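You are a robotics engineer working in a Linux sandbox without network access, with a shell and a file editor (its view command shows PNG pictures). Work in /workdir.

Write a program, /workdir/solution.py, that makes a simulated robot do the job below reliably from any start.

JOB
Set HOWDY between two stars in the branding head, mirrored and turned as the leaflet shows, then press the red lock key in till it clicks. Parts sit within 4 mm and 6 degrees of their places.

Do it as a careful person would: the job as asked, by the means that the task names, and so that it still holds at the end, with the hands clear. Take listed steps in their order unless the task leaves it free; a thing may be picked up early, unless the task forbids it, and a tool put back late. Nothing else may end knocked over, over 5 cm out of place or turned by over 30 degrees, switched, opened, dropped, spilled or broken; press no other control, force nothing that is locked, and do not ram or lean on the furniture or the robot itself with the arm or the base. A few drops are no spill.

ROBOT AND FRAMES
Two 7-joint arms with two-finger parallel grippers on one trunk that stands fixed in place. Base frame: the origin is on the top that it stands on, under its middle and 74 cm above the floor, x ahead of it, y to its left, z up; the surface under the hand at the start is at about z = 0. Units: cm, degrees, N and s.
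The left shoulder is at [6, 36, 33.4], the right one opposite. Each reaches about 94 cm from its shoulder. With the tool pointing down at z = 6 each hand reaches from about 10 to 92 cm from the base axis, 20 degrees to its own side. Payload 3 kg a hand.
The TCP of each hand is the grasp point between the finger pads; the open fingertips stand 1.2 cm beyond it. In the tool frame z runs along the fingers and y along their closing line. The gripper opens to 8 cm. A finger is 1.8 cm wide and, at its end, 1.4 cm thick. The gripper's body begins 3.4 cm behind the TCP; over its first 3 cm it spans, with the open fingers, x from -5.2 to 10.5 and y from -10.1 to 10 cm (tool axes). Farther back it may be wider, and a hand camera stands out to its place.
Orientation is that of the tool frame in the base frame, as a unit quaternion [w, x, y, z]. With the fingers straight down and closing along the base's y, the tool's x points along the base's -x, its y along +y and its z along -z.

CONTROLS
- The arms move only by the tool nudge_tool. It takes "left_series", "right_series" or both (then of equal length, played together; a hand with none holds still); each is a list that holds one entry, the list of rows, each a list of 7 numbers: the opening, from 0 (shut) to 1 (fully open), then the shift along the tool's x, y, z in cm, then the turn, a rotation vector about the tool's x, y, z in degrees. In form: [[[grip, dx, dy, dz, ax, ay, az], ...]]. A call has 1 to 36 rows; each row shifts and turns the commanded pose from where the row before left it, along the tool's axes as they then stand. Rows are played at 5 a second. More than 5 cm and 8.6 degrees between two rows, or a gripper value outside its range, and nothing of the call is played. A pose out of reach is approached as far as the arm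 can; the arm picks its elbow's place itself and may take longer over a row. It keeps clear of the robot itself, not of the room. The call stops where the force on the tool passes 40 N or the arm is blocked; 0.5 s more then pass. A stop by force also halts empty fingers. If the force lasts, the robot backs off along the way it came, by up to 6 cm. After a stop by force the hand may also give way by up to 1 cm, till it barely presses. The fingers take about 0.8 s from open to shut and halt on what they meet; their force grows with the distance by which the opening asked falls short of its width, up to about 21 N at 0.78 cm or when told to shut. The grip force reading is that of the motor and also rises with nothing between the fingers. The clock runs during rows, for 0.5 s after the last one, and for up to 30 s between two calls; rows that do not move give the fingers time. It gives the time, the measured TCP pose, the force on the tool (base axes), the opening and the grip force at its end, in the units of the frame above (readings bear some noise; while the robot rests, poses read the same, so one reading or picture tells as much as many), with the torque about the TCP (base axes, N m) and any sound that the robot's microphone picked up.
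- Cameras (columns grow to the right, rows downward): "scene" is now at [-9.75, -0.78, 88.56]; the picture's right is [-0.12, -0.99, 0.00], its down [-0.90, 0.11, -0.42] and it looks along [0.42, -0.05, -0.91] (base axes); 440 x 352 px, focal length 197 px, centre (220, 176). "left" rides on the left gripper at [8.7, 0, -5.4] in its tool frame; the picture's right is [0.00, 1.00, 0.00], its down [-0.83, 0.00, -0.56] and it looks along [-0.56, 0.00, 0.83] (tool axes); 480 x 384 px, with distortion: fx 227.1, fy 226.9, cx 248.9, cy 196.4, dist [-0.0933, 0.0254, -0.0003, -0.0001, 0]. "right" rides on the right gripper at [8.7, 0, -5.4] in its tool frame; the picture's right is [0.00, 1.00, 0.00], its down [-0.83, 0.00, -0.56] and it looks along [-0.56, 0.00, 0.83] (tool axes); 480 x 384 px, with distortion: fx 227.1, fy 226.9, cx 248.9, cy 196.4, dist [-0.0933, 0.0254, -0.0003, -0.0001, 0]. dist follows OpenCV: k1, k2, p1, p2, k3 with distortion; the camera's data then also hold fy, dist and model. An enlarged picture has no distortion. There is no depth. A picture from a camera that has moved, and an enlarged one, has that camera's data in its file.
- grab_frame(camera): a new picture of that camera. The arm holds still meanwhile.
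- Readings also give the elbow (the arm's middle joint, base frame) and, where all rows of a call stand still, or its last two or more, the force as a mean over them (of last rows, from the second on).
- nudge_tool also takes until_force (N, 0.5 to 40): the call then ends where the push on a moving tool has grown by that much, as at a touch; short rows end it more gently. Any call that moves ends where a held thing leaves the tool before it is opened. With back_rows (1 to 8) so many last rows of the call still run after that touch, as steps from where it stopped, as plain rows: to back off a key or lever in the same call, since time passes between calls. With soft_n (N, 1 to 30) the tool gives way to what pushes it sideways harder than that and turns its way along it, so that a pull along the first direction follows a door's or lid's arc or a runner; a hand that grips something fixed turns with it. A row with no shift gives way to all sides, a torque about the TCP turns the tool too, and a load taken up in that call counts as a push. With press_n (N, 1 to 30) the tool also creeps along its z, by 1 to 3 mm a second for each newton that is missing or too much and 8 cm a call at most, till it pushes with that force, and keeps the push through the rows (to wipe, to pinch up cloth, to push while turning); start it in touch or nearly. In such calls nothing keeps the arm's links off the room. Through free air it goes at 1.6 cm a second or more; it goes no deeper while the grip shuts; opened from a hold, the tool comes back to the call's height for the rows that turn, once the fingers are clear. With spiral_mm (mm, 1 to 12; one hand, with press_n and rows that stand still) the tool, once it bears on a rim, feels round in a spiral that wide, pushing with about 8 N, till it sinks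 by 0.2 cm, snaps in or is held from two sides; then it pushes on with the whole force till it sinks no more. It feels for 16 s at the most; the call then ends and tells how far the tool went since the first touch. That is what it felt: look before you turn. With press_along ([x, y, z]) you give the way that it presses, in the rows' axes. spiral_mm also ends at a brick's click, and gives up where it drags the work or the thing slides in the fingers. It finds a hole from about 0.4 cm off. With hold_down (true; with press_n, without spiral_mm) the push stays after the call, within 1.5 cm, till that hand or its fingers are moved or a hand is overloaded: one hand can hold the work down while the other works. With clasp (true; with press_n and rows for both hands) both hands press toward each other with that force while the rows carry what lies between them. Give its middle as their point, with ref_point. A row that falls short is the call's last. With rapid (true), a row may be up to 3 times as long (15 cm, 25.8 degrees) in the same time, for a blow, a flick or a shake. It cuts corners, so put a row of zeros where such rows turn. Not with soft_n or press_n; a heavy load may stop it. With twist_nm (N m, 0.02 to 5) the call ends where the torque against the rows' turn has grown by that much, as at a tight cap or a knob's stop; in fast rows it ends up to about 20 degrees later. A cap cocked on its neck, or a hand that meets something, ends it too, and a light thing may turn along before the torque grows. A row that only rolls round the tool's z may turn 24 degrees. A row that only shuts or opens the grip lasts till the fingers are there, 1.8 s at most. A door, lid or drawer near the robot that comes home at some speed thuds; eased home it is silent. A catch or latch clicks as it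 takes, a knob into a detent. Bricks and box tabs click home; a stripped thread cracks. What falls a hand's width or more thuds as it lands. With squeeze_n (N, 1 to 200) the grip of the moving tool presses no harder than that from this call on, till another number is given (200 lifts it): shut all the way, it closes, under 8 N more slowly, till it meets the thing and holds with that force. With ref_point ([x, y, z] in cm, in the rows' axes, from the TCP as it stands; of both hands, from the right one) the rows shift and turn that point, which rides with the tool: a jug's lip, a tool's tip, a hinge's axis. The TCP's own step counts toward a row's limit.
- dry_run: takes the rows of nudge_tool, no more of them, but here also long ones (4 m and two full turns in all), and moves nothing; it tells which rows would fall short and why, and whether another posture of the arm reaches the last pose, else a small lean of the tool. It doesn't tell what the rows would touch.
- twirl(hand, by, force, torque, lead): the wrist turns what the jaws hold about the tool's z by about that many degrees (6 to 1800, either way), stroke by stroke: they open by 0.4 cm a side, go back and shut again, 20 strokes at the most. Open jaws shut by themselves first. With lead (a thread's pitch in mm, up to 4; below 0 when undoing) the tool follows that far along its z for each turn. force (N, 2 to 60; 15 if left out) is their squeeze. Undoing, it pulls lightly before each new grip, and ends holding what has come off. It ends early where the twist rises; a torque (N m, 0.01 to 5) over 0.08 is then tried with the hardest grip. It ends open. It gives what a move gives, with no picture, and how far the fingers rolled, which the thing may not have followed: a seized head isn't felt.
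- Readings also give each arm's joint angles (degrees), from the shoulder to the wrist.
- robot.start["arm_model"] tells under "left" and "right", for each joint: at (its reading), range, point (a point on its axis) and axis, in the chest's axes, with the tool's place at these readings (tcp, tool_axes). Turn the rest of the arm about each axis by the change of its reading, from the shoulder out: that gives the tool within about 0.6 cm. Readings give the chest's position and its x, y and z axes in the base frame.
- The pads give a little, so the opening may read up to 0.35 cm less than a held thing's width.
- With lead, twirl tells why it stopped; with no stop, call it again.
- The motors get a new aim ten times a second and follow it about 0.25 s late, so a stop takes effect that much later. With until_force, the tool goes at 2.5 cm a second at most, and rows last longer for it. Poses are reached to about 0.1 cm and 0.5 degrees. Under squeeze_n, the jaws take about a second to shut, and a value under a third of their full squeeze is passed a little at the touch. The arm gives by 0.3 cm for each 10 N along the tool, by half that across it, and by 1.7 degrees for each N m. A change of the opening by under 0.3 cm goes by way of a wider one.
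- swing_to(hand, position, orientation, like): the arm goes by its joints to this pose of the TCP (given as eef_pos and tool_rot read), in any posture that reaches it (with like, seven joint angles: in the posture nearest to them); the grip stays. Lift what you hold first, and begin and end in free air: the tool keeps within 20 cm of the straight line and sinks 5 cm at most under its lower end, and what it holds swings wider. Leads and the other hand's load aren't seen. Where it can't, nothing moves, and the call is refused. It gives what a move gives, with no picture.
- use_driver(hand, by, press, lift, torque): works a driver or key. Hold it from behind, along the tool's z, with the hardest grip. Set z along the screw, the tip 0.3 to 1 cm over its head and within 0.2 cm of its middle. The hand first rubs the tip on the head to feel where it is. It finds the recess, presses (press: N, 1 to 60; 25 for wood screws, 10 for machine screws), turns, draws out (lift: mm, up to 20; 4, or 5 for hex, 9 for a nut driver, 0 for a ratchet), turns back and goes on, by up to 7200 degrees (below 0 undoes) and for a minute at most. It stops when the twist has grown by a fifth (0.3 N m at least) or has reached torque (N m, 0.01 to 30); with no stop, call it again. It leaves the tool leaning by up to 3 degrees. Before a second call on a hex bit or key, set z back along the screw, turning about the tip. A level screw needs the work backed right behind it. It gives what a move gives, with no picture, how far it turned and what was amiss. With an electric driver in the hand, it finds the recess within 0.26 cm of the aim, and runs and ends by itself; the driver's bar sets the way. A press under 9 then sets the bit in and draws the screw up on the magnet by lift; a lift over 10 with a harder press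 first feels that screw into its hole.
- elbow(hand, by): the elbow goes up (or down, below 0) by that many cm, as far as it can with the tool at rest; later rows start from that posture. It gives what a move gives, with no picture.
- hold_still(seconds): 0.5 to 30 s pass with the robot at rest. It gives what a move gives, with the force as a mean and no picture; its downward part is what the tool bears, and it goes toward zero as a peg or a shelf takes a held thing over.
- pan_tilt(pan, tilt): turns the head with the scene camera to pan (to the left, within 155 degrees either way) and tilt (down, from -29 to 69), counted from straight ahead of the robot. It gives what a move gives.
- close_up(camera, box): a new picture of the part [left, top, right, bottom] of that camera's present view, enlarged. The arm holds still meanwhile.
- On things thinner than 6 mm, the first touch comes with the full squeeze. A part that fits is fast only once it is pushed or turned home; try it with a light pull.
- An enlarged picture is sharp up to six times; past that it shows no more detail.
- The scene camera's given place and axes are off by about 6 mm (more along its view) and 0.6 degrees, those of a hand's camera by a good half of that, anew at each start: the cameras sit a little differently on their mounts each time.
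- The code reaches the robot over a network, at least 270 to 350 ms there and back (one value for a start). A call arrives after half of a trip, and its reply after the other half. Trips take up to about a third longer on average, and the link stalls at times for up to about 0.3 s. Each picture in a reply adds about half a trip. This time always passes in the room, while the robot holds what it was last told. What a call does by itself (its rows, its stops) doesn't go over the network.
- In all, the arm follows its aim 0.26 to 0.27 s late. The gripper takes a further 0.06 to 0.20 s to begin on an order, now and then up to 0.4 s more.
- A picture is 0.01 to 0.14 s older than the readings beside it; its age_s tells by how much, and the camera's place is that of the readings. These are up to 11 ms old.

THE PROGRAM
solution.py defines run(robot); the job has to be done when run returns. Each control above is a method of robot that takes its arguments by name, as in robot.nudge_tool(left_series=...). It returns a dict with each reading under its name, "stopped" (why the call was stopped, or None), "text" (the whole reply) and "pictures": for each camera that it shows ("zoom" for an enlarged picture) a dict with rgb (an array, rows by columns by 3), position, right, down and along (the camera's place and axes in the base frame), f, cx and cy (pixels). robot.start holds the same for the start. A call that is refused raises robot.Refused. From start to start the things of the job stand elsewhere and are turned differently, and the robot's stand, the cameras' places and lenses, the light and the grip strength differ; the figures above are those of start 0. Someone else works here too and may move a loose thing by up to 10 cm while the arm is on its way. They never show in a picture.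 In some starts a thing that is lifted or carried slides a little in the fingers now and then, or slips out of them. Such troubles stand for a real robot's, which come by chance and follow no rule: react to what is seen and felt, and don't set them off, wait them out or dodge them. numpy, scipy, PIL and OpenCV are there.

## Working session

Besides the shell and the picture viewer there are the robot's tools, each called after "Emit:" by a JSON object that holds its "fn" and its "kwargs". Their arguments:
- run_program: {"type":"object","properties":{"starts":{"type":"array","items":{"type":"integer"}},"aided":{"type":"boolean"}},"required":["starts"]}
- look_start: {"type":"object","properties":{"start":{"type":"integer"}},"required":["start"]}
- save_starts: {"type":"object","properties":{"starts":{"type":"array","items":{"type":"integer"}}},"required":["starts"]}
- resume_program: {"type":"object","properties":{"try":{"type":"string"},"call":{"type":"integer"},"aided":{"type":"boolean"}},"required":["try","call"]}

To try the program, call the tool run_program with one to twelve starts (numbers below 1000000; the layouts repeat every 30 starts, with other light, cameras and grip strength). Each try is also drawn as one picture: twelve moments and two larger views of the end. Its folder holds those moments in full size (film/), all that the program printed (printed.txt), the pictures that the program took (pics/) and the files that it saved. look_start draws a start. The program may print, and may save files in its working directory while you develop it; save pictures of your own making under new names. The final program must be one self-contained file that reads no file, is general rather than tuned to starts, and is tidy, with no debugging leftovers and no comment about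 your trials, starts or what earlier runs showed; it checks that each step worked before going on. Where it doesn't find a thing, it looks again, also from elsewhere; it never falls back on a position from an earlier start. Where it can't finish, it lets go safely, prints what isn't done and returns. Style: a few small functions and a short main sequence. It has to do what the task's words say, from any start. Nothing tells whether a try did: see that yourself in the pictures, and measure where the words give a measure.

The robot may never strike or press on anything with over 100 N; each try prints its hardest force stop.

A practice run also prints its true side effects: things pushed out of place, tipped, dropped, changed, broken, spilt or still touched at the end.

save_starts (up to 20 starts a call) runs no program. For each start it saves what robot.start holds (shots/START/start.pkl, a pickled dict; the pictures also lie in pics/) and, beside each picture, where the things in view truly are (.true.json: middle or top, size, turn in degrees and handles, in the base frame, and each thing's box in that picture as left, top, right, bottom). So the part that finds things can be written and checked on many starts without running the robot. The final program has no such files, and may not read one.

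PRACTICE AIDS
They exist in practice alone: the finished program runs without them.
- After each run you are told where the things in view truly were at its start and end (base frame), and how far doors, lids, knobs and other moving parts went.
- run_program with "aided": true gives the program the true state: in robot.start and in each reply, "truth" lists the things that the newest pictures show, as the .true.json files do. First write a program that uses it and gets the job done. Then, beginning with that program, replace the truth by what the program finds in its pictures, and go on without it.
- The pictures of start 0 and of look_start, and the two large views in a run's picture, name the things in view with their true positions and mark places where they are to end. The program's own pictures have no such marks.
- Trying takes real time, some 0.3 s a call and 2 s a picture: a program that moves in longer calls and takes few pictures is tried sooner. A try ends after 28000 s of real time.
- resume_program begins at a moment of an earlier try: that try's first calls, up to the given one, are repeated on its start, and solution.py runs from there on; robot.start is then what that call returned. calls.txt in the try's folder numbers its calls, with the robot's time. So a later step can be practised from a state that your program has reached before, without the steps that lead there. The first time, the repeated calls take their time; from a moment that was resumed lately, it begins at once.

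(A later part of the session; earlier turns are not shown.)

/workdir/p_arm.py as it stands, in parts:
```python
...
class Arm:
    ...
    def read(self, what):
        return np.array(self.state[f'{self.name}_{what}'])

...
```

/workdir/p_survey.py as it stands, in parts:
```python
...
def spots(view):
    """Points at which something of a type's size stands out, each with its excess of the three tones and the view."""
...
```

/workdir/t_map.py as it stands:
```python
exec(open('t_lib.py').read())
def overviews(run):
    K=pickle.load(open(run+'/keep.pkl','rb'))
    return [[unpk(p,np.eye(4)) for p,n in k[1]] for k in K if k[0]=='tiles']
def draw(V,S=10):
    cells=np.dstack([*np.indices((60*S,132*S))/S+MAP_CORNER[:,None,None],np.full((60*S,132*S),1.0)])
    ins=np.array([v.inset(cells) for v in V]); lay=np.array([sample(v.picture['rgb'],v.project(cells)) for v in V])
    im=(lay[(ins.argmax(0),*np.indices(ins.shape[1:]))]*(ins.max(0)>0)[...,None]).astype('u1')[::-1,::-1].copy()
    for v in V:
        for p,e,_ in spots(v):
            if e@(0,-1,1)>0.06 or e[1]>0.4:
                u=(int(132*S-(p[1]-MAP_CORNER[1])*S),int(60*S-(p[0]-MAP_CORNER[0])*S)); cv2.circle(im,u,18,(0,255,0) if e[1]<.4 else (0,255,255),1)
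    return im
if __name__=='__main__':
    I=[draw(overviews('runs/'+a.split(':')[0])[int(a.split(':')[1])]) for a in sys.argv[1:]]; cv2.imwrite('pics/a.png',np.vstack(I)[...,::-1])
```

View /workdir/pics/a.png

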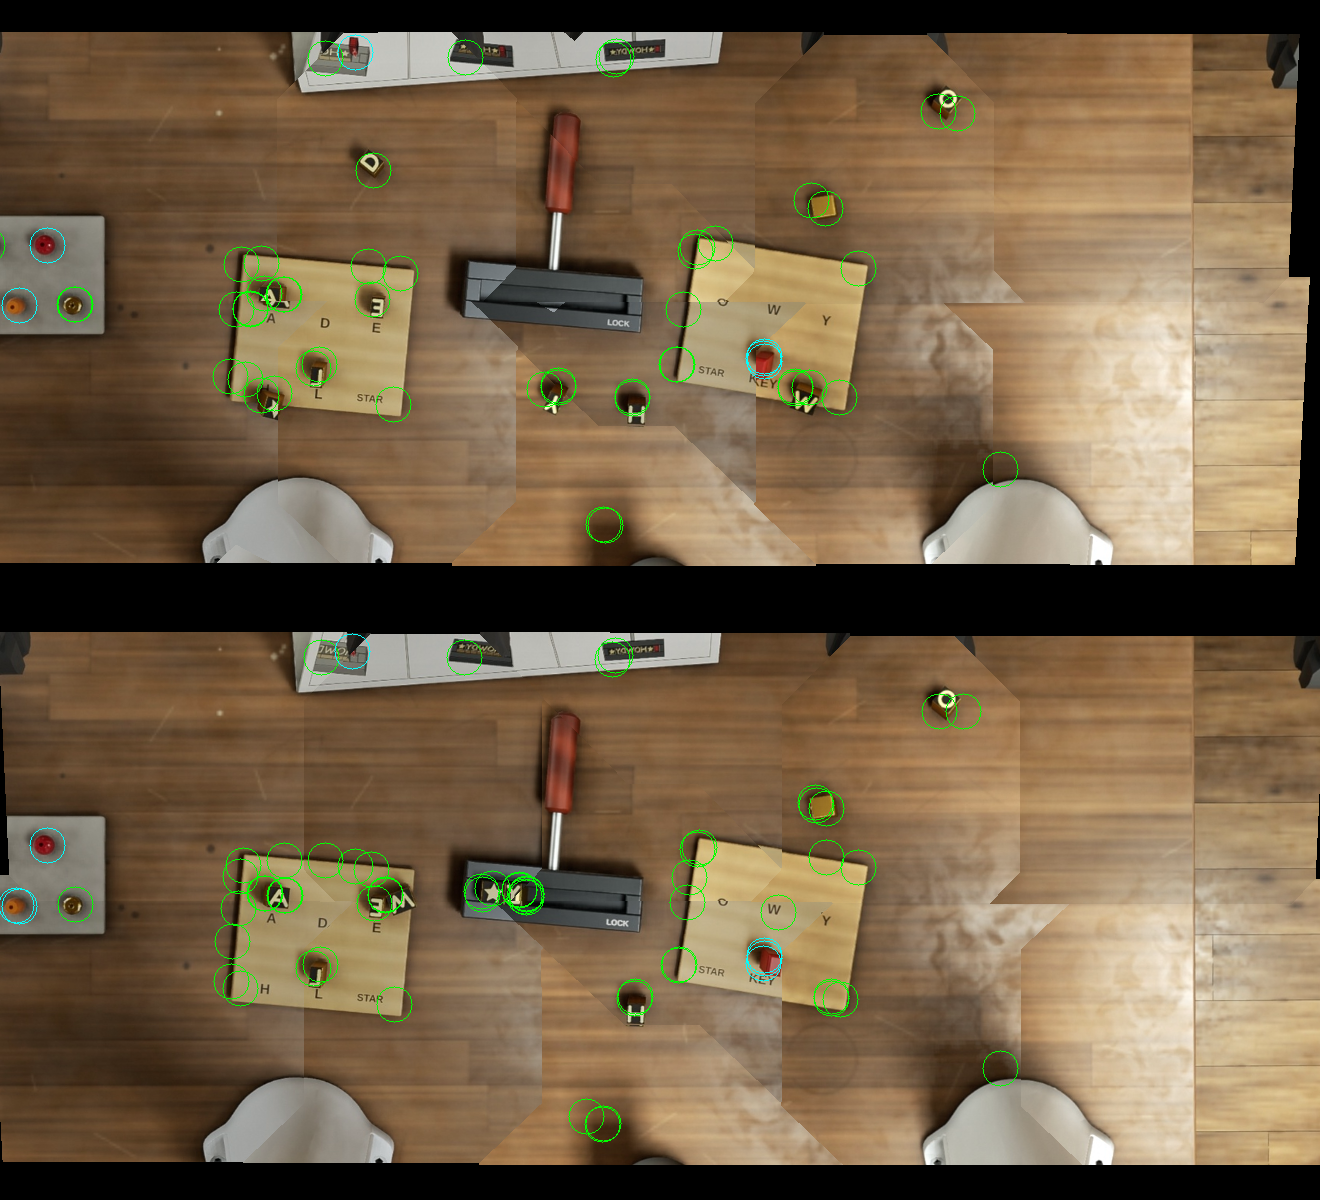

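```bash
cd /workdir; sed -n 18,44p runs/029_start27/log.txt | cut -c1-420; cat > t_p.py <<'E'
exec(open('t_map.py').read().split("if __name__")[0])
V=overviews('runs/'+sys.argv[1].split(':')[0])[int(sys.argv[1].split(':')[1])]
np.set_printoptions(precision=2,suppress=True)
f=[s for v in V for s in spots(v)]
for p,e,v in sorted(f,key=lambda s:-s[1]@(0,-1,1))[:45]: print(p[:2],e,'%.2f'%(e@(0,-1,1)))
E
python3 t_p.py 029_start27:1
```

```text
  263 SETBACK the part slipped out of the fingers
  321    head_in s 0.84 [ 0.21 -0.04  0.  ] [0.  0.  1.3] #12
  321    is_seated s 0.30 [ 0.39 -0.17 -0.57] [ 0.   0.  -0.2] #13
  342    best_fit 2 6 key s 1.00 [ 25.61 -10.89   2.5 ] [0. 0. 1.] 81 #14
  342    inspect [ 25.49 -10.66   2.  ] 2.2 ['key'] -> key
  393    inspect [36.95 67.45  2.  ] 2.2 ['star'] -> None
  471    inspect [30.99 58.57  2.  ] 2.2 ['star'] -> None
  520    best_fit 7 8 star s 0.22 [33.87 40.6   0.77] [-0.  -0.9 -0.3] -6 #15
  520    inspect [35.13 39.95  2.  ] 2.2 ['star'] -> None
  552    best_fit 2 2 E s 0.79 [30.86 28.12  1.95] [0. 0. 1.] -95 #16
  552    inspect [34.09 25.96  2.  ] 2.2 ['star'] -> None
  594    best_fit 8 8 star s 0.20 [36.79 -5.18  0.74] [-0.1 -0.9 -0.4] -105 #17
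  594    inspect [37.43 -5.66  2.  ] 2.2 ['star'] -> None
  623    best_fit 2 1 W s 0.44 [ 22.88 -15.41   2.75] [-0.  0.  1.] -110 #18
  629    best_fit 3 1 W s 1.04 [ 22.12 -14.86   1.95] [-0.  0.  1.] -111 #19
  629    inspect [ 21.86 -18.23   2.  ] 2.2 ['star'] -> None
  684 SETBACK the left arm found no free way
  684    best_fit 6 8 star s 0.21 [20.81 26.89  0.47] [-0.5  0.8 -0.3] -92 #20
  684    inspect [20.86 26.62  2.  ] 2.2 ['star'] -> None
  737    best_fit 6 8 star s 0.23 [21.6  40.81  1.88] [ 1. -0. -0.] -127 #21
  737    inspect [23.77 42.81  2.  ] 2.2 ['star'] -> None
  806    best_fit 7 8 star s 0.13 [ 35.9  -18.22   2.07] [-0.  -0.6 -0.8] 85 #22
  806    inspect [ 34.9  -20.17   2.  ] 2.2 ['star'] -> None
  868    best_fit 7 8 star s 0.13 [33.65 26.98  0.98] [0.  0.9 0.5] -96 #23
  868    inspect [34.87 29.28  2.  ] 2.2 ['star'] -> None
  868 parts [('W', 21.9, -15.0, 1), ('O', 51.3, -29.0, 1), ('star', 21.0, 38.9, 1), ('H', 20.5, 2.3, 1), ('L', 24.0, 33.7, 1), ('D', 45.0, 28.7, 1), ('Y', 21.8, 10.1, 1), ('A', 31.8, 38.3, 1), ('E', 30.9, 28.2, 1), ('L', 41.1, -15.5, 1), ('L', 56.7, 0.0, 1), ('L', 55.9, 5.3, 1), ('L', 54.7, 14.3, 1), ('key', 25.6, -10.9, 1)] seated 0 head [31.94 10.54] -94.7
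  894    best_fit 2 2 star s 0.81 [21.11 38.84  1.95] [ 0. -0.  1.] 76 #24
[37.42 67.33] [-0.25 -1.06  0.01] 1.07
[ 41.16 -16.51] [ 0.28 -0.01  0.59] 0.60
[31.52 58.51] [-0.66  0.27  0.85] 0.57
[31.5  58.48] [-0.61  0.24  0.78] 0.54
[ 50.63 -29.72] [-0.33  0.13  0.62] 0.49
[ 23.3  -13.56] [-0.95  0.34  0.75] 0.41
[ 23.15 -13.51] [-0.78  0.3   0.71] 0.40
[25.15 34.68] [-1.17  0.3   0.64] 0.35
[22.45 39.85] [-0.79  0.22  0.55] 0.33
[ 23.27 -14.97] [-0.74  0.16  0.46] 0.30
[31.44 64.07] [-0.34  0.48  0.78] 0.30
[22.68 38.55] [-0.48  0.2   0.49] 0.30
[ 50.85 -27.83] [-0.44  0.09  0.38] 0.29
[31.42 64.06] [-0.34  0.45  0.73] 0.28
[44.95 28.64] [ 0.   -0.12  0.15] 0.27
[32.62 39.56] [-0.87  0.17  0.42] 0.25
[32.65 39.57] [-0.95  0.19  0.44] 0.25
[23.1  11.54] [-1.46  0.37  0.57] 0.20
[23.23 10.12] [-0.82  0.15  0.35] 0.20
[32.5  37.64] [-0.65  0.07  0.24] 0.17
[32.53 37.6 ] [-0.69  0.08  0.25] 0.17
[22.12  2.75] [-1.19  0.24  0.4 ] 0.16
[51.08 68.01] [-0.23  0.08  0.23] 0.15
[23.45 10.17] [-0.86  0.15  0.3 ] 0.15
[56.26 19.46] [-0.94  0.06  0.2 ] 0.14
[34.66 25.98] [ 0.3  -0.08  0.05] 0.14
[35.69 39.85] [ 0.52 -0.12  0.  ] 0.13
[24.32 42.92] [-0.21 -0.    0.12] 0.12
[37.68 -5.57] [ 0.12 -0.05  0.08] 0.12
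[35.52 41.84] [-0.15 -0.    0.12] 0.12
[35.36 29.13] [-0.04 -0.01  0.1 ] 0.11
[56.15 33.49] [-0.35  0.03  0.14] 0.11
[25.53 34.06] [-0.88  0.12  0.23] 0.11
[ 22.24 -17.99] [ 0.42 -0.04  0.06] 0.10
[21.52 26.64] [ 0.41 -0.1   0.  ] 0.10
[56.38  4.39] [-0.83  0.02  0.13] 0.10
[36.86 -3.59] [-0.2 -0.   0.1] 0.10
[25.55 -1.69] [-0.31  0.03  0.13] 0.10
[24.01 41.47] [ 0.38 -0.11 -0.01] 0.10
[37.22 -3.78] [-0.22 -0.01  0.09] 0.10
[ 35.19 -19.81] [ 0.3  -0.03  0.07] 0.10
[56.09  4.68] [-0.91  0.04  0.14] 0.09
[22.32  2.71] [-1.17  0.25  0.34] 0.09
[ 41.91 -15.2 ] [-1.12  0.04  0.13] 0.09
[31.05 42.37] [-0.35  0.03  0.11] 0.08
```

```bash
cd /workdir; for r in 29 3 19; do echo == $r; grep -n -E "SETBACK|DROP|PULL|PLAN|None|HEARD" runs/029_start$r/log.txt | grep -v "no free way" | cut -c1-150 | head -70; done
```

```text
== 29
7:  191    inspect [36.93 51.32  2.  ] 2.2 ['key'] -> None
13:  228 PLAN star right cost 1.7 last True [32.37  2.72  2.75] lean -0 grip [ 0.   -0.    1.33] [  61.   36.   -0.  101.    0.   44. -163.]
20:  283      move right {'until_force': 8} step 0.2 left [-0.09  0.08  0.02] F [-2.8  0.4 -0.5] None 
22:  290      move right {'until_force': 6.5} step 0.06 left [0.02 0.18 0.03] F [ 1.  -4.1 -0.4] None 
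26:  303 PLAN Y right cost 1.7 last True [32.53  0.92  2.75] lean -0 grip [0.4  0.   1.33] [ 66.  10.  -0. 143.   0.  26.  60.]
33:  350      move right {'until_force': 8} step 0.2 left [0.02 0.07 0.08] F [ 3.  -0.2 -0.1] None 
39:  366 PLAN D right cost 3.5 last True [32.66 -0.6   2.75] lean -12 grip [0.66 0.   1.49] [  40.   43.   39.   98.  -19.   54. -108.]
44:  386 SETBACK the part slipped out of the fingers
53:  522    inspect [36.96 51.31  2.  ] 2.2 ['key'] -> None
56:  572    inspect [36.94 56.97  2.  ] 2.2 ['D'] -> None
62:  708 PLAN D right cost 2.5 last False [ 43. -38.   1.] lean -25 grip [-0.   -1.   -0.52] [ 30.  44.  45. 111. -14.  27. -59.]
70:  814 PLAN D left cost 3.0 last False [44.   34.    1.28] lean -32 grip [ 0.   -1.47  0.65] [ 63.  65.  12.  52. -48.  59.  92.]
74:  849 SETBACK the part slipped out of the fingers
82:  959    inspect [36.94 56.92  2.  ] 2.2 ['D'] -> None
84:  974    inspect [32.21 13.03  2.  ] 2.2 ['D'] -> None
86: 1016    inspect [ 34.41 -20.19   2.  ] 2.2 ['D'] -> None
88: 1082    inspect [19.23 13.6   2.  ] 2.2 ['D'] -> None
92: 1149    inspect [19.42 21.02  2.  ] 2.2 ['D'] -> None
94: 1214    inspect [ 23.12 -16.29   2.  ] 2.2 ['D'] -> None
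96: 1293    inspect [33.28 17.49  2.  ] 2.2 ['D'] -> None
98: 1359    inspect [ 31.33 -35.59   2.  ] 2.2 ['D'] -> None
100: 1406    inspect [ 17.78 -32.43   2.  ] 2.2 ['D'] -> None
101: 1459    inspect [31.09 48.77  2.  ] 2.2 ['D'] -> None
103: 1459 SETBACK the D was not found
110: 1570    inspect [36.93 56.97  2.  ] 2.2 ['D'] -> None
112: 1633    inspect [33.39 28.4   2.  ] 2.2 ['D'] -> None
114: 1664    inspect [ 55.87 -14.94   2.  ] 2.2 ['D'] -> None
116: 1715    inspect [21.25 29.78  2.  ] 2.2 ['D'] -> None
118: 1780    inspect [ 32.8  -31.23   2.  ] 2.2 ['D'] -> None
120: 1861    inspect [33.9  21.87  2.  ] 2.2 ['D'] -> None
122: 1929    inspect [ 34.57 -19.74   2.  ] 2.2 ['D'] -> None
124: 1999    inspect [32.08 12.76  2.  ] 2.2 ['D'] -> None
126: 2027    inspect [32.95 16.75  2.  ] 2.2 ['D'] -> None
129: 2124    inspect [19.3  13.46  2.  ] 2.2 ['D'] -> None
131: 2124 SETBACK the D was not found
138: 2269    inspect [36.95 56.99  2.  ] 2.2 ['D'] -> None
140: 2301    inspect [ 25.18 -16.8    2.  ] 2.2 ['D'] -> None
142: 2349    inspect [ 22.34 -17.     2.  ] 2.2 ['D'] -> None
144: 2413    inspect [ 31.33 -35.66   2.  ] 2.2 ['D'] -> None
146: 2471    inspect [ 17.8  -32.49   2.  ] 2.2 ['D'] -> None
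152: 2518 PLAN D left cost 3.4 last False [ 43. -28.   1.] lean -12 grip [ 0.24 -0.89  0.09] [63. 63.  1. 56.  1. 50. -8.]
156: 2553 SETBACK the left arm stopped (left hand): the held thing left the tool; the commanded pose is now the measured one
168: 2695 PLAN D right cost 3.9 last False [ 39.   -48.     1.28] lean -32 grip [-0.   -1.02  0.65] [ -25.   -1.   33.  159.  121.   16. -143.]
173: 2727 SETBACK the part slipped out of the fingers
185: 2873 PLAN D right cost 4.1 last False [ 39.   -48.     1.28] lean -32 grip [-0.   -1.47  0.65] [ -26.   -2.   34.  160.  119.   16. -141.]
192: 2944 PLAN D right cost 2.7 last True [32.73 -0.66  2.75] lean 12 grip [0.14 0.   1.49] [-38.  -4.  17. 161.  26.  29.  46.]
199: 2996      move right {'until_force': 8} step 0.2 left [-0.01  0.03 -0.22] F [ 0.5 -0.5  0.1] None 
201: 3003      move right {'until_force': 6.5} step 0.06 left [-0.02  0.21  0.05] F [ 0.  -6.4 -1.2] None 
205: 3017 PLAN W left cost 2.6 last False [43.   36.    1.15] lean -25 grip [-0.   -0.52  1.15] [  59.   32.   14.  107.   23.   49. -118.]
209: 3055 DROP not possible channel
213: 3077 PLAN W left cost 1.7 last True [32.89 -2.65  2.75] lean -0 grip [ 0.   -0.    1.33] [ -0.  -2.  -0. 161.   0.  21.  91.]
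220: 3124      move left {'until_force': 8} step 0.2 left [ 0.04  0.13 -0.09] F [ 3.2 -0.4  0.3] None 
226: 3141 PLAN O left cost 0.9 last True [33.07 -4.8   2.75] lean -0 grip [-0.4  -0.    1.33] [ 58.  31.   0. 109.  -0.  40. -61.]
230: 3180 DROP leaflet O [55.26  5.15  3.2 ]
231: 3180 SETBACK dev drop
245: 3285 PLAN O right cost 2.4 last False [ 40.   -48.     1.27] lean -32 grip [ 0.97 -0.    0.65] [ 68.  30. -30. 124. -55.   4.  91.]
252: 3337 PLAN O right cost 2.2 last True [33.06 -4.8   2.75] lean 12 grip [0.14 0.   1.49] [-15.  -1.  -4. 156.  -7.  36. -13.]
259: 3386      move right {'until_force': 8} step 0.2 left [ 0.03  0.03 -0.03] F [ 0.6  0.9 -0.4] None 
265: 3405 PLAN H left cost 2.1 last True [33.21 -6.62  2.75] lean -0 grip [0.4  0.   1.33] [ 70.  -0.  -0. 159.   0.  21.  68.]
272: 3460      move left {'until_force': 8} step 0.2 left [ 0.02 -0.05 -0.  ] F [ 0.9  1.  -0.6] None 
278: 3479 PLAN star left cost 1.0 last True [33.37 -8.57  2.75] lean -0 grip [0.4  0.   1.33] [  66.   11.   -0.  142.    0.   27. -127.]
282: 3521 DROP shaft star [38.15 -1.43  3.4 ]
283: 3521 SETBACK dev drop
299: 3614 PLAN star right cost 3.3 last False [44.   22.    1.08] lean -0 grip [-1.25  0.21  0.59] [ 47.  14.   0. 138.  -0.  28. -39.]
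306: 3675 PLAN star right cost 1.5 last False [18.   -4.    1.29] lean -32 grip [-1.1  -0.    0.65] [ 47.  36.  10. 116.   5.  -3. -16.]
313: 3727 PLAN star left cost 1.8 last True [33.38 -8.56  2.75] lean -0 grip [ 0.4  -0.    1.33] [ 74.   4.   0. 153.  -0.  23. -61.]
320: 3776      move left {'until_force': 8} step 0.2 left [ 0.    0.   -0.06] F [ 3.  -0.4 -0.1] None 
326: 3792 PLAN key left cost 1.3 last True [ 33.53 -10.45   3.3 ] lean -0 grip [-0.4  -0.    1.43] [ 43.  33.  32. 111. -25.  44. -16.]
331: 3816 SETBACK the part slipped out of the fingers
346: 3899 PLAN key left cost 2.1 last True [ 33.53 -10.46   3.3 ] lean -0 grip [-0.4  -0.    1.43] [ 43.  32.  32. 112. -25.  43. -14.]
== 3
18:  208 PLAN star left cost 5.5 last False [ 29.   -29.     1.15] lean 50 grip [0.54 0.   1.58] [-63.  -7.  -0. 169.  -0.  68.  -0.]
22:  260 DROP not possible side
26:  293 PLAN star left cost 3.1 last True [31.25 21.57  2.75] lean 25 grip [0.52 0.   1.6 ] [57. 47. 10. 81. 17. 65. 56.]
29:  306 SETBACK the left arm does not see the star where it was
37:  400 PLAN star right cost 2.0 last False [ 42.   -29.     1.15] lean -25 grip [-0.    0.52  1.15] [64. 51. -7. 83. -7. 23. 24.]
44:  463 PLAN star right cost 2.0 last True [31.3  21.67  2.75] lean -0 grip [ 0.   -0.    1.33] [ 11.  -2.  -0. 162.  -0.  20. -79.]
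51:  510      move right {'until_force': 8} step 0.2 left [-0.05  0.05  0.07] F [-1.3 -0.6 -0.9] None 
57:  531 PLAN Y left cost 1.4 last False [ 42.   -29.     1.15] lean -0 grip [-0.   -0.    0.88] [ 66.  19.  -0. 129.   0.  32.  57.]
61:  594 DROP not possible wedge
65:  616 PLAN Y right cost 3.3 last True [31.32 19.87  2.75] lean -0 grip [0.4  0.   1.33] [ 11.  -2.   0. 162.  -0.  20. -33.]
72:  671      move right {'until_force': 8} step 0.2 left [-0.02 -0.12  0.05] F [-0.6  0.3 -0.1] None 
78:  692 PLAN D right cost 4.5 last False [ 42.   -29.     1.15] lean -25 grip [-0.18 -0.49  1.15] [ 56.  71.  38.  48. -11.  66. -87.]
85:  747 PLAN D right cost 2.2 last True [31.34 18.34  2.75] lean -0 grip [ 0.4  -0.    1.33] [  12.   -2.   -0.  162.   -0.   20. -102.]
92:  794      move right {'until_force': 8} step 0.2 left [-0.01  0.11 -0.05] F [0.4 0.  0.7] None 
98:  811 PLAN W right cost 2.1 last True [31.36 16.34  2.75] lean -0 grip [-0.   -0.    1.33] [ 42.  28.  34. 121. -25.  38.  87.]
102:  858 DROP decoy W [36.96 37.57  3.58]
103:  858 SETBACK dev drop
114:  945 SETBACK the W is not where it was
125: 1040 SETBACK the W is not where it was
135: 1128    inspect [36.64 37.32  1.58] 1.4 ['W'] -> None
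136: 1128 SETBACK the W is not where it was
147: 1220 PLAN W right cost 0.9 last False [ 45.   -19.     1.15] lean -0 grip [-0.   -0.    0.88] [ 67.  66.   0.  46.  -0.  69. -49.]
154: 1280 PLAN W right cost 1.2 last True [31.38 16.34  2.75] lean -0 grip [0.   0.   1.33] [ 23.   5.  -0. 152.   0.  23.  23.]
161: 1331      move right {'until_force': 8} step 0.2 left [ 0.02  0.01 -0.08] F [ 4.   0.  -1.2] None 
167: 1352 PLAN O right cost 1.3 last True [31.4  14.19  2.75] lean -0 grip [-0.4   0.    1.33] [  67.   16.    2.  135.   -1.   29. -189.]
174: 1406      move right {'until_force': 8} step 0.2 left [-0.   -0.05 -0.03] F [-0.4  0.3 -1. ] None 
180: 1424 PLAN H right cost 1.5 last True [31.42 12.36  2.75] lean -0 grip [ 0.4  -0.    1.33] [  39.   31.   33.  116.  -26.   40. -120.]
187: 1471      move right {'until_force': 8} step 0.2 left [-0.04 -0.08  0.13] F [-3.2 -1.4 -0.5] None 
194: 1505 PLAN star left cost 1.8 last False [ 42.   -29.     1.15] lean -12 grip [0.26 0.   1.04] [ 45.  50.  37.  88. -20.  54. -95.]
201: 1559 PLAN star left cost 1.7 last True [31.44 10.41  2.75] lean 12 grip [0.66 0.   1.49] [  63.   43.   -2.   92.   -3.   34. -162.]
214: 1625 PLAN key left cost 1.4 last True [31.47  8.52  3.3 ] lean -0 grip [-0.4   0.    1.43] [ 66.  10.   0. 141.  -0.  29. -84.]
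221: 1670      move left {'until_force': 8} step 0.2 left [ 0.01 -0.02  0.07] F [ 1.6 -0.9  2.9] None 
222: 1671      move left {'until_force': 6.5} step 0.06 left [0.01 0.   0.01] F [ 1.4 -1.5  2. ] None 
235: 1696 HEARD nudge_tool snap
== 19
7:  171    inspect [36.98 61.36  2.  ] 2.2 ['key'] -> None
13:  204 PLAN star left cost 2.3 last True [32.34 15.75  2.75] lean 12 grip [ 0.26 -0.    1.49] [ 59.  16.  13. 133.  17.  30.  86.]
20:  252      move left {'until_force': 8} step 0.2 left [-0.04 -0.05 -0.03] F [ 0.8  0.  -0.2] None 
26:  272 PLAN Y left cost 2.7 last True [32.49 13.96  2.75] lean -0 grip [ 0.4  -0.    1.33] [  64.    2.   -0.  157.    0.   22. -156.]
31:  289 SETBACK the part slipped out of the fingers
42:  480 PLAN Y right cost 0.7 last False [ 45.   -14.75   1.  ] lean -0 grip [ 0.    0.73 -0.  ] [ 63.   6.  -0. 152.   0.  22.  13.]
49:  554 PLAN Y left cost 3.2 last False [45.   34.25  1.28] lean -32 grip [0.   1.47 0.65] [  50.   54.    1.   65.    2.   93. -174.]
56:  621 PLAN Y right cost 2.4 last True [32.59 13.93  2.75] lean -0 grip [ 0.4  -0.    1.33] [ 61.  68.   0.  42.  -0.  70. -30.]
63:  676      move right {'until_force': 8} step 0.2 left [ 0.03 -0.03  0.05] F [-0.6 -0.5 -0.6] None 
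69:  693 PLAN D right cost 2.5 last False [45.   34.25  1.15] lean -25 grip [-0.   -0.12  1.15] [ 49.  27.  30. 130.  25.   9. -66.]
76:  743 PLAN D right cost 1.7 last True [32.72 12.41  2.75] lean 12 grip [ 0.14 -0.    1.49] [  66.   62.   -5.   55.   -7.   58. -113.]
83:  786      move right {'until_force': 8} step 0.2 left [-0.02  0.    0.04] F [-2.3 -1.3  1.5] None 
89:  806 PLAN W right cost 1.8 last True [32.89 10.42  2.75] lean -0 grip [ 0.   -0.    1.33] [ 10.  -2.  -0. 162.   0.  20.  65.]
96:  851      move right {'until_force': 8} step 0.2 left [ 0.05  0.07 -0.01] F [ 0.2 -0.5 -1.2] None 
98:  858      move right {'until_force': 6.5} step 0.06 left [-0.01  0.19  0.02] F [ 1.3 -4.7 -0.4] None 
102:  871 PLAN O right cost 1.0 last True [33.07  8.28  2.75] lean -0 grip [0.4  0.   1.33] [  63.    9.   -0.  146.    0.   25. -102.]
106:  909 DROP wedge O [32.77  7.67  4.9 ]
107:  909 SETBACK dev drop
128: 1087 PLAN O right cost 3.8 last False [ 39.   -34.75   1.25] lean -0 grip [ 1.75 -0.    1.46] [  58.   12.   -0.  134.    0.   33. -127.]
132: 1136 SETBACK the right arm stopped (right hand): the held thing left the tool; the commanded pose is now the measured one
141: 1258    inspect [36.96 67.17  2.  ] 2.2 ['O'] -> None
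147: 1280 PLAN O left cost 0.5 last False [ 42.   -34.75   0.95] lean -0 grip [ 0.68  0.   -0.  ] [57. 42.  0. 91.  0. 47. -4.]
154: 1361 PLAN O left cost 2.2 last False [45.   38.25  1.27] lean -32 grip [0.97 0.   0.65] [ 47.  60.  16.  64.  22.  54. -93.]
161: 1417 PLAN O left cost 1.4 last True [33.07  8.29  2.75] lean -0 grip [ 0.4  -0.    1.33] [  -3.    0.    0.  159.    0.   21. -183.]
169: 1461      move left {'until_force': 8} step 0.2 left [-0.01 -0.02  0.  ] F [ 0.6  0.2 -0.5] None 
175: 1479 PLAN H right cost 2.3 last True [33.22  6.48  2.75] lean -0 grip [-0.4   0.    1.33] [ 48.  51.  29.  78. -27.  57.  48.]
179: 1532 DROP grip H [46.97 13.13  3.6 ]
180: 1532 SETBACK dev drop
200: 1736 PLAN H right cost 1.9 last False [44.   32.25  1.  ] lean -0 grip [-0.4   1.18 -0.  ] [ 52.  30.   0. 110.  -0.  39. -50.]
207: 1822 PLAN H left cost 2.2 last False [45.   46.25  1.28] lean -32 grip [-0.   -1.02  0.65] [ -38.    4.   35.  154.   54.   38. -141.]
214: 1869 PLAN H left cost 1.3 last True [33.21  6.47  2.75] lean -0 grip [-0.4  -0.    1.33] [ -14.    2.   -0.  156.    0.   22. -104.]
222: 1914      move left {'until_force': 8} step 0.2 left [ 0.03  0.05 -0.05] F [-1.3 -0.5 -0.5] None 
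228: 1932 PLAN star right cost 2.3 last True [33.38  4.53  2.75] lean 12 grip [ 0.14 -0.    1.49] [ 60.  22.   9. 126.  16.  28. 100.]
232: 1982 DROP channel star [33.48  3.35  5.2 ]
233: 1982 SETBACK dev drop
251: 2145 PLAN star right cost 5.1 last False [ 29.   -34.75   1.3 ] lean -0 grip [-0.93  1.96  1.4 ] [ 56.   6.  -0. 142.   0.  32.  24.]
255: 2183 SETBACK the fingers did not close on the star as they should
277: 2347 PLAN star right cost 4.5 last False [ 29.   -34.75   1.3 ] lean -0 grip [-0.71  2.1   1.12] [ 55.   7.  -0. 142.   0.  32.  22.]
281: 2382 SETBACK the fingers did not close on the star as they should
300: 2566 PLAN star right cost 4.3 last False [ 29.   -34.75   1.3 ] lean -0 grip [-0.64  2.08  1.19] [ 55.   7.  -0. 142.   0.  32.  26.]
304: 2603 SETBACK the fingers did not close on the star as they should
327: 2778 PLAN star right cost 3.5 last False [ 29.   -34.75   1.26] lean -0 grip [-0.01  1.85  1.37] [ 56.   8.  -0. 141.   0.  31.  50.]
334: 2837 PLAN star left cost 2.7 last True [33.39  4.48  2.75] lean -0 grip [ 0.4  -0.    1.33] [ 53.  54.  28.  73. -26.  59.  -6.]
341: 2893      move left {'until_force': 8} step 0.2 left [-0.02 -0.1   0.07] F [-1.1  0.7 -0.9] None 
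347: 2912 PLAN key left cost 1.1 last True [33.55  2.59  3.3 ] lean -0 grip [-0.4   0.    1.43] [ 66.  12.   0. 138.  -0.  30. -30.]
354: 2948      move left {'until_force': 8} step 0.2 left [-0.01  0.03 -0.02] F [-0.1 -0.2 -0.6] None 
355: 2950      move left {'until_force': 6.5} step 0.06 left [ 0.   -0.01  0.  ] F [-0.6 -1.5 -0.5] None 
368: 2975 HEARD nudge_tool snap
```

```bash
cd /workdir; sed -n 62,82p runs/029_start29/log.txt | cut -c1-420; sed -n '102p;146,152p' runs/029_start29/log.txt | cut -c1-420; echo; sed -n 103,147p runs/029_start3/log.txt | grep -v is_seated | cut -c1-420; python3 t_map.py 029_start29:2 029_start29:3
```

```text
  708 PLAN D right cost 2.5 last False [ 43. -38.   1.] lean -25 grip [-0.   -1.   -0.52] [ 30.  44.  45. 111. -14.  27. -59.]
  745    relocate s 0.94 [-0.02 -0.   -0.11] [ 0.   0.3 -0. ] #37
  750    relocate s 0.95 [0.01 0.   0.12] [ 0.   0.4 -0. ] #38
  759      grip 1.53
  779      move right {'until_force': 2.5} step 0.2 left [ 0.1  -0.03 -0.51] F [ 0.9 -0.3  1. ] stopped in row 14 (right hand): the forc 
  814    swing off by 21 [ -38.    2.   11.  151. -149.  -22.   95.] [ -18.    2.  -10.  151. -147.  -22.   93.]
  814    best_fit 6 3 D s 0.96 [ 42.92 -38.05   1.  ] [ 0. -1. -0.] 90 #39
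  814    inspect [ 43. -38.   1.] 1.4 ['D'] -> D
  814 PLAN D left cost 3.0 last False [44.   34.    1.28] lean -32 grip [ 0.   -1.47  0.65] [ 63.  65.  12.  52. -48.  59.  92.]
  832    relocate s 1.04 [0.09 0.   0.09] [ 0. -0. -0.] #40
  838    relocate s 1.07 [-0.01  0.   -0.12] [-0.   0.1  0. ] #41
  847      grip 1.51
  849 SETBACK the part slipped out of the fingers
  850      move left {} step 1.5 left [-0.06 -0.02  2.61] F [ 0.2 -0.3 -0.1] stopped in row 1 (left hand): the held t 
  902    head_in s 0.79 [-0.02 -0.04  0.  ] [ 0.   0.  -1.3] #42
  902    is_seated s 0.66 [-0.01  0.01  0.07] [0.  0.  0.9] #43
  902    is_seated s 0.76 [ 0.01 -0.03  0.07] [0.  0.  0.9] #44
  902    is_seated s 0.49 [-1.41 -0.12  0.31] [ 0.   0.  -0.7] #45
  923    best_fit 2 6 key s 0.78 [ 23.2  -23.36   2.5 ] [0. 0. 1.] 74 #46
  923    inspect [ 23.44 -23.2    2.  ] 2.2 ['key'] -> key
  959    inspect [36.94 56.92  2.  ] 2.2 ['D'] -> None
 1459 parts [('star', 25.8, -7.8, 1), ('H', 18.8, -0.2, 1), ('O', 39.9, -17.1, 1), ('L', 22.3, 21.3, 1), ('A', 30.0, 25.9, 1), ('E', 29.1, 15.8, 1), ('W', 18.8, -24.4, 1), ('L', 42.3, -36.9, 1), ('L', 52.9, -15.3, 1), ('L', 52.8, -39.2, 1), ('key', 23.2, -23.4, 1)] seated 2 head [32.96 -3.73] -85.3
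 2471    inspect [ 17.8  -32.49   2.  ] 2.2 ['D'] -> None
 2503    best_fit 3 3 D s 0.93 [ 42.93 -37.98   1.  ] [ 0. -1. -0.] 90 #78
 2503    inspect [ 43.24 -38.12   2.  ] 2.2 ['D'] -> D
 2503 parts [('H', 18.9, -0.2, 1), ('star', 25.7, -7.6, 1), ('O', 39.9, -17.1, 1), ('L', 22.3, 21.4, 1), ('A', 30.0, 25.9, 1), ('W', 18.7, -24.5, 1), ('E', 29.2, 15.4, 1), ('L', 42.2, -36.9, 1), ('L', 52.7, -15.5, 1), ('L', 52.8, -39.6, 1), ('key', 23.2, -23.4, 1), ('D', 42.9, -38.0, 0)] seated 2 head [32.96 -3.75] -85.3
 2518    best_fit 3 3 D s 0.92 [ 42.96 -38.     1.  ] [-0. -1.  0.] 89 #79
 2518    inspect [ 42.93 -37.98   1.  ] 1.4 ['D'] -> D
 2518 PLAN D left cost 3.4 last False [ 43. -28.   1.] lean -12 grip [ 0.24 -0.89  0.09] [63. 63.  1. 56.  1. 50. -8.]

  858 SETBACK dev drop
  911    head_in s 0.81 [-0.24 -0.12  0.  ] [ 0.   0.  -1.4] #53
  930    best_fit 2 6 key s 1.01 [26.28 -7.88  2.5 ] [0. 0. 1.] 30 #58
  930    inspect [26.56 -7.66  2.  ] 2.2 ['key'] -> key
  930 parts [('star', 22.6, -31.4, 1), ('L', 30.3, 40.6, 1), ('A', 37.6, 45.6, 1), ('H', 25.2, 20.1, 1), ('O', 24.3, 11.5, 1), ('W', 36.7, 37.3, 1), ('L', 53.1, 8.1, 1), ('key', 26.3, -7.9, 1)] seated 3 head [31.38 15.23] -89.4
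  945    best_fit 2 2 E s 1.00 [37.57 35.31  1.95] [-0. -0.  1.] -90 #59
  945    inspect [36.7  37.29  1.58] 1.4 ['W'] -> E
  945 SETBACK the W is not where it was
 1003    head_in s 0.81 [0.   0.13 0.  ] [ 0.   0.  -1.4] #60
 1026    best_fit 2 6 key s 1.03 [26.27 -7.88  2.5 ] [0. 0. 1.] 30 #65
 1026    inspect [26.58 -7.57  2.  ] 2.2 ['key'] -> key
 1026 parts [('A', 37.6, 45.6, 1), ('L', 30.3, 40.3, 1), ('star', 22.4, -31.3, 1), ('O', 24.3, 11.5, 1), ('H', 25.2, 20.0, 1), ('W', 36.6, 37.2, 1), ('L', 53.1, 8.1, 1), ('L', 53.9, 23.0, 1), ('key', 26.3, -7.9, 1)] seated 3 head [31.38 15.25] -89.4
 1040    best_fit 2 2 E s 1.01 [37.57 35.34  1.95] [0. 0. 1.] -90 #66
 1040    inspect [36.65 37.24  1.58] 1.4 ['W'] -> E
 1040 SETBACK the W is not where it was
 1092    head_in s 0.80 [0.03 0.14 0.  ] [ 0.   0.  -1.4] #67
 1114    best_fit 2 6 key s 1.01 [26.28 -7.9   2.5 ] [0. 0. 1.] 30 #72
 1114    inspect [26.58 -7.88  2.  ] 2.2 ['key'] -> key
 1114 parts [('star', 22.6, -31.5, 1), ('A', 37.6, 45.6, 1), ('O', 24.3, 11.4, 1), ('L', 30.3, 40.3, 1), ('E', 37.6, 35.0, 1), ('H', 25.2, 20.1, 1), ('W', 36.6, 37.3, 1), ('L', 53.9, 23.0, 1), ('L', 53.1, 8.1, 1), ('key', 26.3, -7.9, 1)] seated 3 head [31.39 15.23] -89.4
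 1128    best_fit 2 2 E s 1.03 [37.6  35.34  1.95] [0. 0. 1.] -90 #73
 1128    inspect [36.64 37.32  1.58] 1.4 ['W'] -> None
 1128 SETBACK the W is not where it was
 1182    head_in s 0.81 [0.02 0.14 0.  ] [ 0.   0.  -1.4] #74
 1204    best_fit 2 6 key s 1.02 [26.28 -7.92  2.5 ] [0. 0. 1.] 30 #79
 1204    inspect [26.5  -7.84  2.  ] 2.2 ['key'] -> key
 1204 parts [('A', 37.6, 45.6, 1), ('star', 22.6, -31.5, 1), ('O', 24.3, 11.5, 1), ('L', 30.3, 40.3, 1), ('H', 25.1, 20.1, 1), ('W', 36.7, 37.3, 1), ('E', 37.6, 35.4, 1), ('L', 53.8, 23.0, 1), ('key', 26.3, -7.9, 1)] seated 3 head [31.39 15.24] -89.4
 1220    best_fit 2 2 W s 0.88 [36.68 37.61  1.95] [-0.  0.  1.] -154 #80
 1220    inspect [36.67 37.29  1.58] 1.4 ['W'] -> W
 1220 PLAN W right cost 0.9 last False [ 45.   -19.     1.15] lean -0 grip [-0.   -0.    0.88] [ 67.  66.   0.  46.  -0.  69. -49.]
```

View /workdir/pics/a.png

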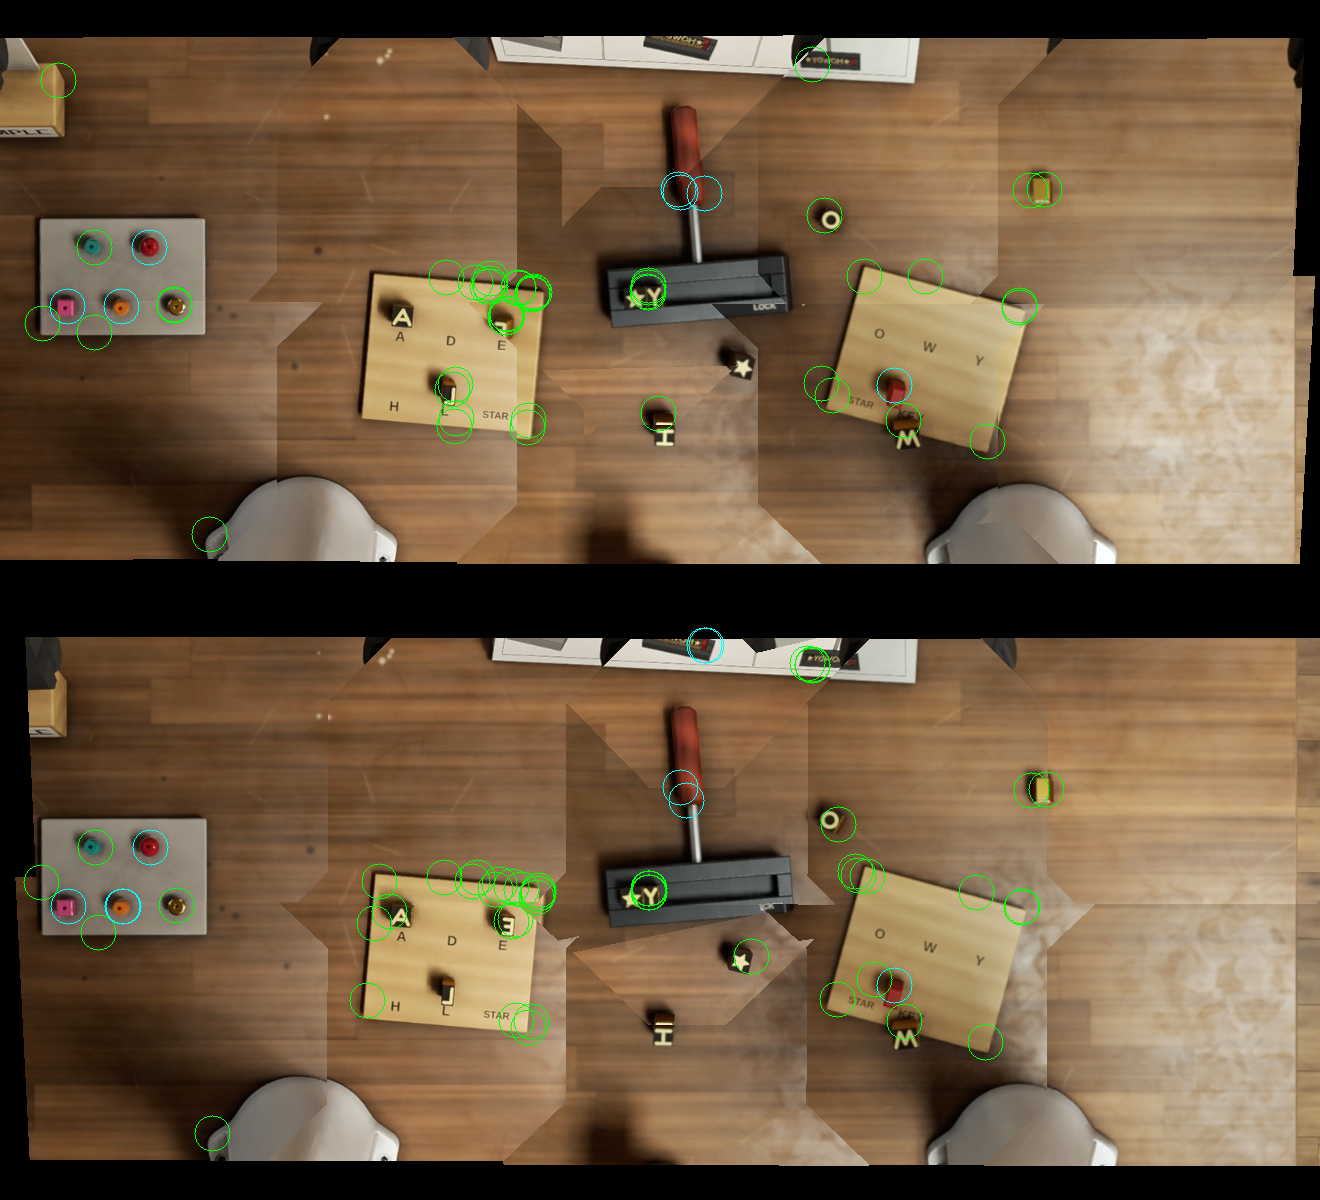

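```bash
cd /workdir; python3 - <<'E'
import pickle
L=pickle.load(open('layouts.pkl','rb')); print(type(L), L[3] if not isinstance(L[3],list) else L[3][:20])
E
cat dev_truth.py; cat t_false.py | head -30; cat t_id4.py
```

```text
<class 'dict'> [{'name': 'branding head', 'centre': [39.0, 15.3, 1.4], 'size': [18.0, 20.8, 2.7], 'yaw': -89.0, 'tilt': 0, 'foot_top_z': [0.0, 2.7]}, {'name': 'star type', 'centre': [47.9, 32.2, 1.2], 'size': [2.2, 2.0, 2.3], 'yaw': 133.0, 'tilt': 0, 'foot_top_z': [0.0, 2.3]}, {'name': 'letter d type', 'centre': [21.8, 42.3, 1.2], 'size': [1.6, 2.0, 2.3], 'yaw': 92.0, 'tilt': 0, 'foot_top_z': [0.0, 2.3]}, {'name': 'star type', 'centre': [12.0, 48.2, 1.2], 'size': [2.2, 2.0, 2.3], 'yaw': 62.0, 'tilt': 0, 'foot_top_z': [0.0, 2.3]}, {'name': 'letter a type', 'centre': [37.6, 45.7, 2.0], 'size': [2.0, 2.0, 2.3], 'yaw': -90.0, 'tilt': 0, 'foot_top_z': [0.8, 3.1]}, {'name': 'letter e type', 'centre': [37.6, 35.3, 2.0], 'size': [1.3, 2.0, 2.3], 'yaw': -90.0, 'tilt': 0, 'foot_top_z': [0.8, 3.1]}, {'name': 'letter l type', 'centre': [30.4, 40.5, 2.0], 'size': [1.2, 2.0, 2.3], 'yaw': -90.0, 'tilt': 0, 'foot_top_z': [0.8, 3.1]}, {'name': 'type board', 'centre': [34.0, 40.5, 0.4], 'size': [17.0, 15.0, 0.8], 'yaw': -90.0, 'tilt': 0, 'foot_top_z': [0.0, 0.8]}, {'name': 'red round bead', 'centre': [37.0, 71.2, 1.9], 'size': [2.0, 2.0, 1.8], 'yaw': -90.0, 'tilt': 0, 'foot_top_z': [1.0, 2.8]}, {'name': 'howdy hat brand leaflet', 'centre': [62.9, 23.1, 13.3], 'size': [42.0, 19.3, 26.5], 'yaw': -93.0, 'tilt': 0, 'foot_top_z': [0.0, 26.5]}, {'name': 'bead board', 'centre': [34.0, 74.0, 0.8], 'size': [17.0, 12.0, 1.6], 'yaw': -90.0, 'tilt': 0, 'foot_top_z': [0.0, 1.6]}, {'name': 'letter w type', 'centre': [20.1, 19.6, 1.2], 'size': [2.4, 2.0, 2.3], 'yaw': -175.0, 'tilt':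 0, 'foot_top_z': [0.0, 2.3]}, {'name': 'letter o type', 'centre': [24.2, 11.5, 1.2], 'size': [1.9, 2.0, 2.3], 'yaw': 80.0, 'tilt': 0, 'foot_top_z': [0.0, 2.3]}, {'name': 'letter h type', 'centre': [25.2, 20.2, 1.2], 'size': [1.8, 2.0, 2.3], 'yaw': 28.0, 'tilt': 0, 'foot_top_z': [0.0, 2.3]}, {'name': 'letter y type', 'centre': [28.2, -13.3, 2.0], 'size': [1.4, 2.0, 2.3], 'yaw': 81.0, 'tilt': 0, 'foot_top_z': [0.8, 3.1]}, {'name': 'lock key', 'centre': [26.3, -7.9, 2.5], 'size': [1.4, 2.0, 3.4], 'yaw': -150.0, 'tilt': 0, 'foot_top_z': [0.8, 4.2]}, {'name': 'type board', 'centre': [30.8, -8.9, 0.4], 'size': [17.0, 15.0, 0.8], 'yaw': -106.0, 'tilt': 0, 'foot_top_z': [0.0, 0.8]}, {'name': 'sample hat pin', 'centre': [51.5, 85.5, 11.5], 'size': [11.0, 6.0, 23.0], 'yaw': -90.0, 'tilt': 0, 'foot_top_z': [0.0, 23.0]}]

# ---- dev only
np.set_printoptions(precision=2,suppress=True,linewidth=170)
def kind_of(t):
    n=t['name']
    return 'star' if n=='star type' else 'key' if n=='lock key' else n[7].upper() if n.endswith(' type') else None
def truth_bench(bench,T,rng=np.random.default_rng(0)):
    m=np.ones(MAP_SHAPE,'u1'); m[[0,-1]]=0; m[:,[0,-1]]=0; bench.loose=[]
    for t in T:
        F=shift(*t['centre'][:2])@turn('z',t['yaw']); k=kind_of(t)
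        c=(apply(F,np.array([(1,1,0),(1,-1,0),(-1,-1,0),(-1,1,0)])*t['size']/2)[:,:2]-MAP_CORNER)*MAP_SCALE
        if t['name']=='branding head': bench.head=F@shift(0,-7.6)
        cv2.fillPoly(m,[np.round(c[:,::-1]).astype('i4')],0)
        if 'leaflet' in t['name']: bench.leaflet=F@shift(0,-9.65); bench.walls.append(bench.leaflet_box(2))
        if k:
            p=Part(k,shift(z=t['centre'][2])@F)
            if t['tilt']:
                h=t['foot_top_z'][1]-t['foot_top_z'][0]
                p.frame=p.frame@(turn('x',90*rng.choice([-1,1])) if abs(h-2)<0.04 else turn('y',90*rng.choice([-1,1])))
                p.frame[2,3]=p.span(p.frame[2,:3])/2
            bench.loose.append(p)
    bench.centre_line=bench.head[1,3]
    for s in(-1,1): cv2.circle(m,(int((36*s+66)*4),12),40,0,-1)
    bench.clutter=cv2.distanceTransform(m,cv2.DIST_L2,5)/MAP_SCALE
    bench.walls+=[(shift(50,bench.head[1,3]+s,13),(40,40,26)) for s in(-80,80)]
def yaw_of(f): return bearing(f[:,0])
exec(open('t_lib.py').read())
seen=[]; I=[]
for run in sys.argv[2:]:
    K=pickle.load(open('runs/%s/keep.pkl'%run,'rb'))
    K=[k for k in K if k[0]!='<genexpr>']
    for i,k in enumerate(K):
        if k[0]=='none' and len(k[1])>=5 and i+1<len(K) and K[i+1][0]=='best_fit' and len(K[i+1][1])==len(k[1]) and K[i+1][3][2]<0.6:
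            p=k[2]
            if any(r==run and norm(p-q)<2.5 for r,q in seen) or sum(r==run for r,q in seen)>=7: continue
            seen.append((run,p)); V=[unpk(*v) for v in k[1]]
            part,s=tumbled_part(V,around(p,2.2),['Y','W'])
            print(run,p.round(1),len(V),part.kind,part.middle.round(1),'%.2f'%s,'old %.2f'%K[i+1][3][2],flush=True); I.append(overlay(V[0],part.kind,part.frame,150))
sheet(I,7,'pics/%s.png'%sys.argv[1])
exec(open('t_lib.py').read())
def ident(V,point,reach,kinds):
    global walk_round
    walk_round=lambda b,p:iter(V)
    return inspect(NS(is_own_ground=lambda p:True,is_vacant=lambda p,a:np.ones(np.shape(p)[:-1],bool)),point,reach,kinds)
I=[]; SC=[]
_bf=best_fit
def best_fit(v,g,t=0):
    r=_bf(v,g,t); SC.append(round(float(r[1]),2)); return r
sel=sys.argv[1] if sys.argv[1:] else 'all'
for n,(_,t,point,V) in enumerate(things('runs/024*/views.pkl')):
    tilted=t['tilt'] not in(0,90)
    if sel!='all' and (sel=='tilt')!=tilted: continue
    k=kind_of(t); t0=time.time(); SC.clear(); p=ident(V,point,2.2,[k])
    print(n,k,t['tilt'],t['centre'],'->',p and (p.kind,(p.middle-t['centre']).round(1).tolist(),round(np.degrees(np.arccos(np.clip(p.frame[2,2],-1,1))))),SC,'%.0fs'%(time.time()-t0),flush=True)
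    if tilted: I+=[overlay(v,p.kind,p.frame,170) if p else cv2.resize(v.picture['rgb'],(212,170)) for v in V[:6:2]]
if I: sheet(I,6)
```

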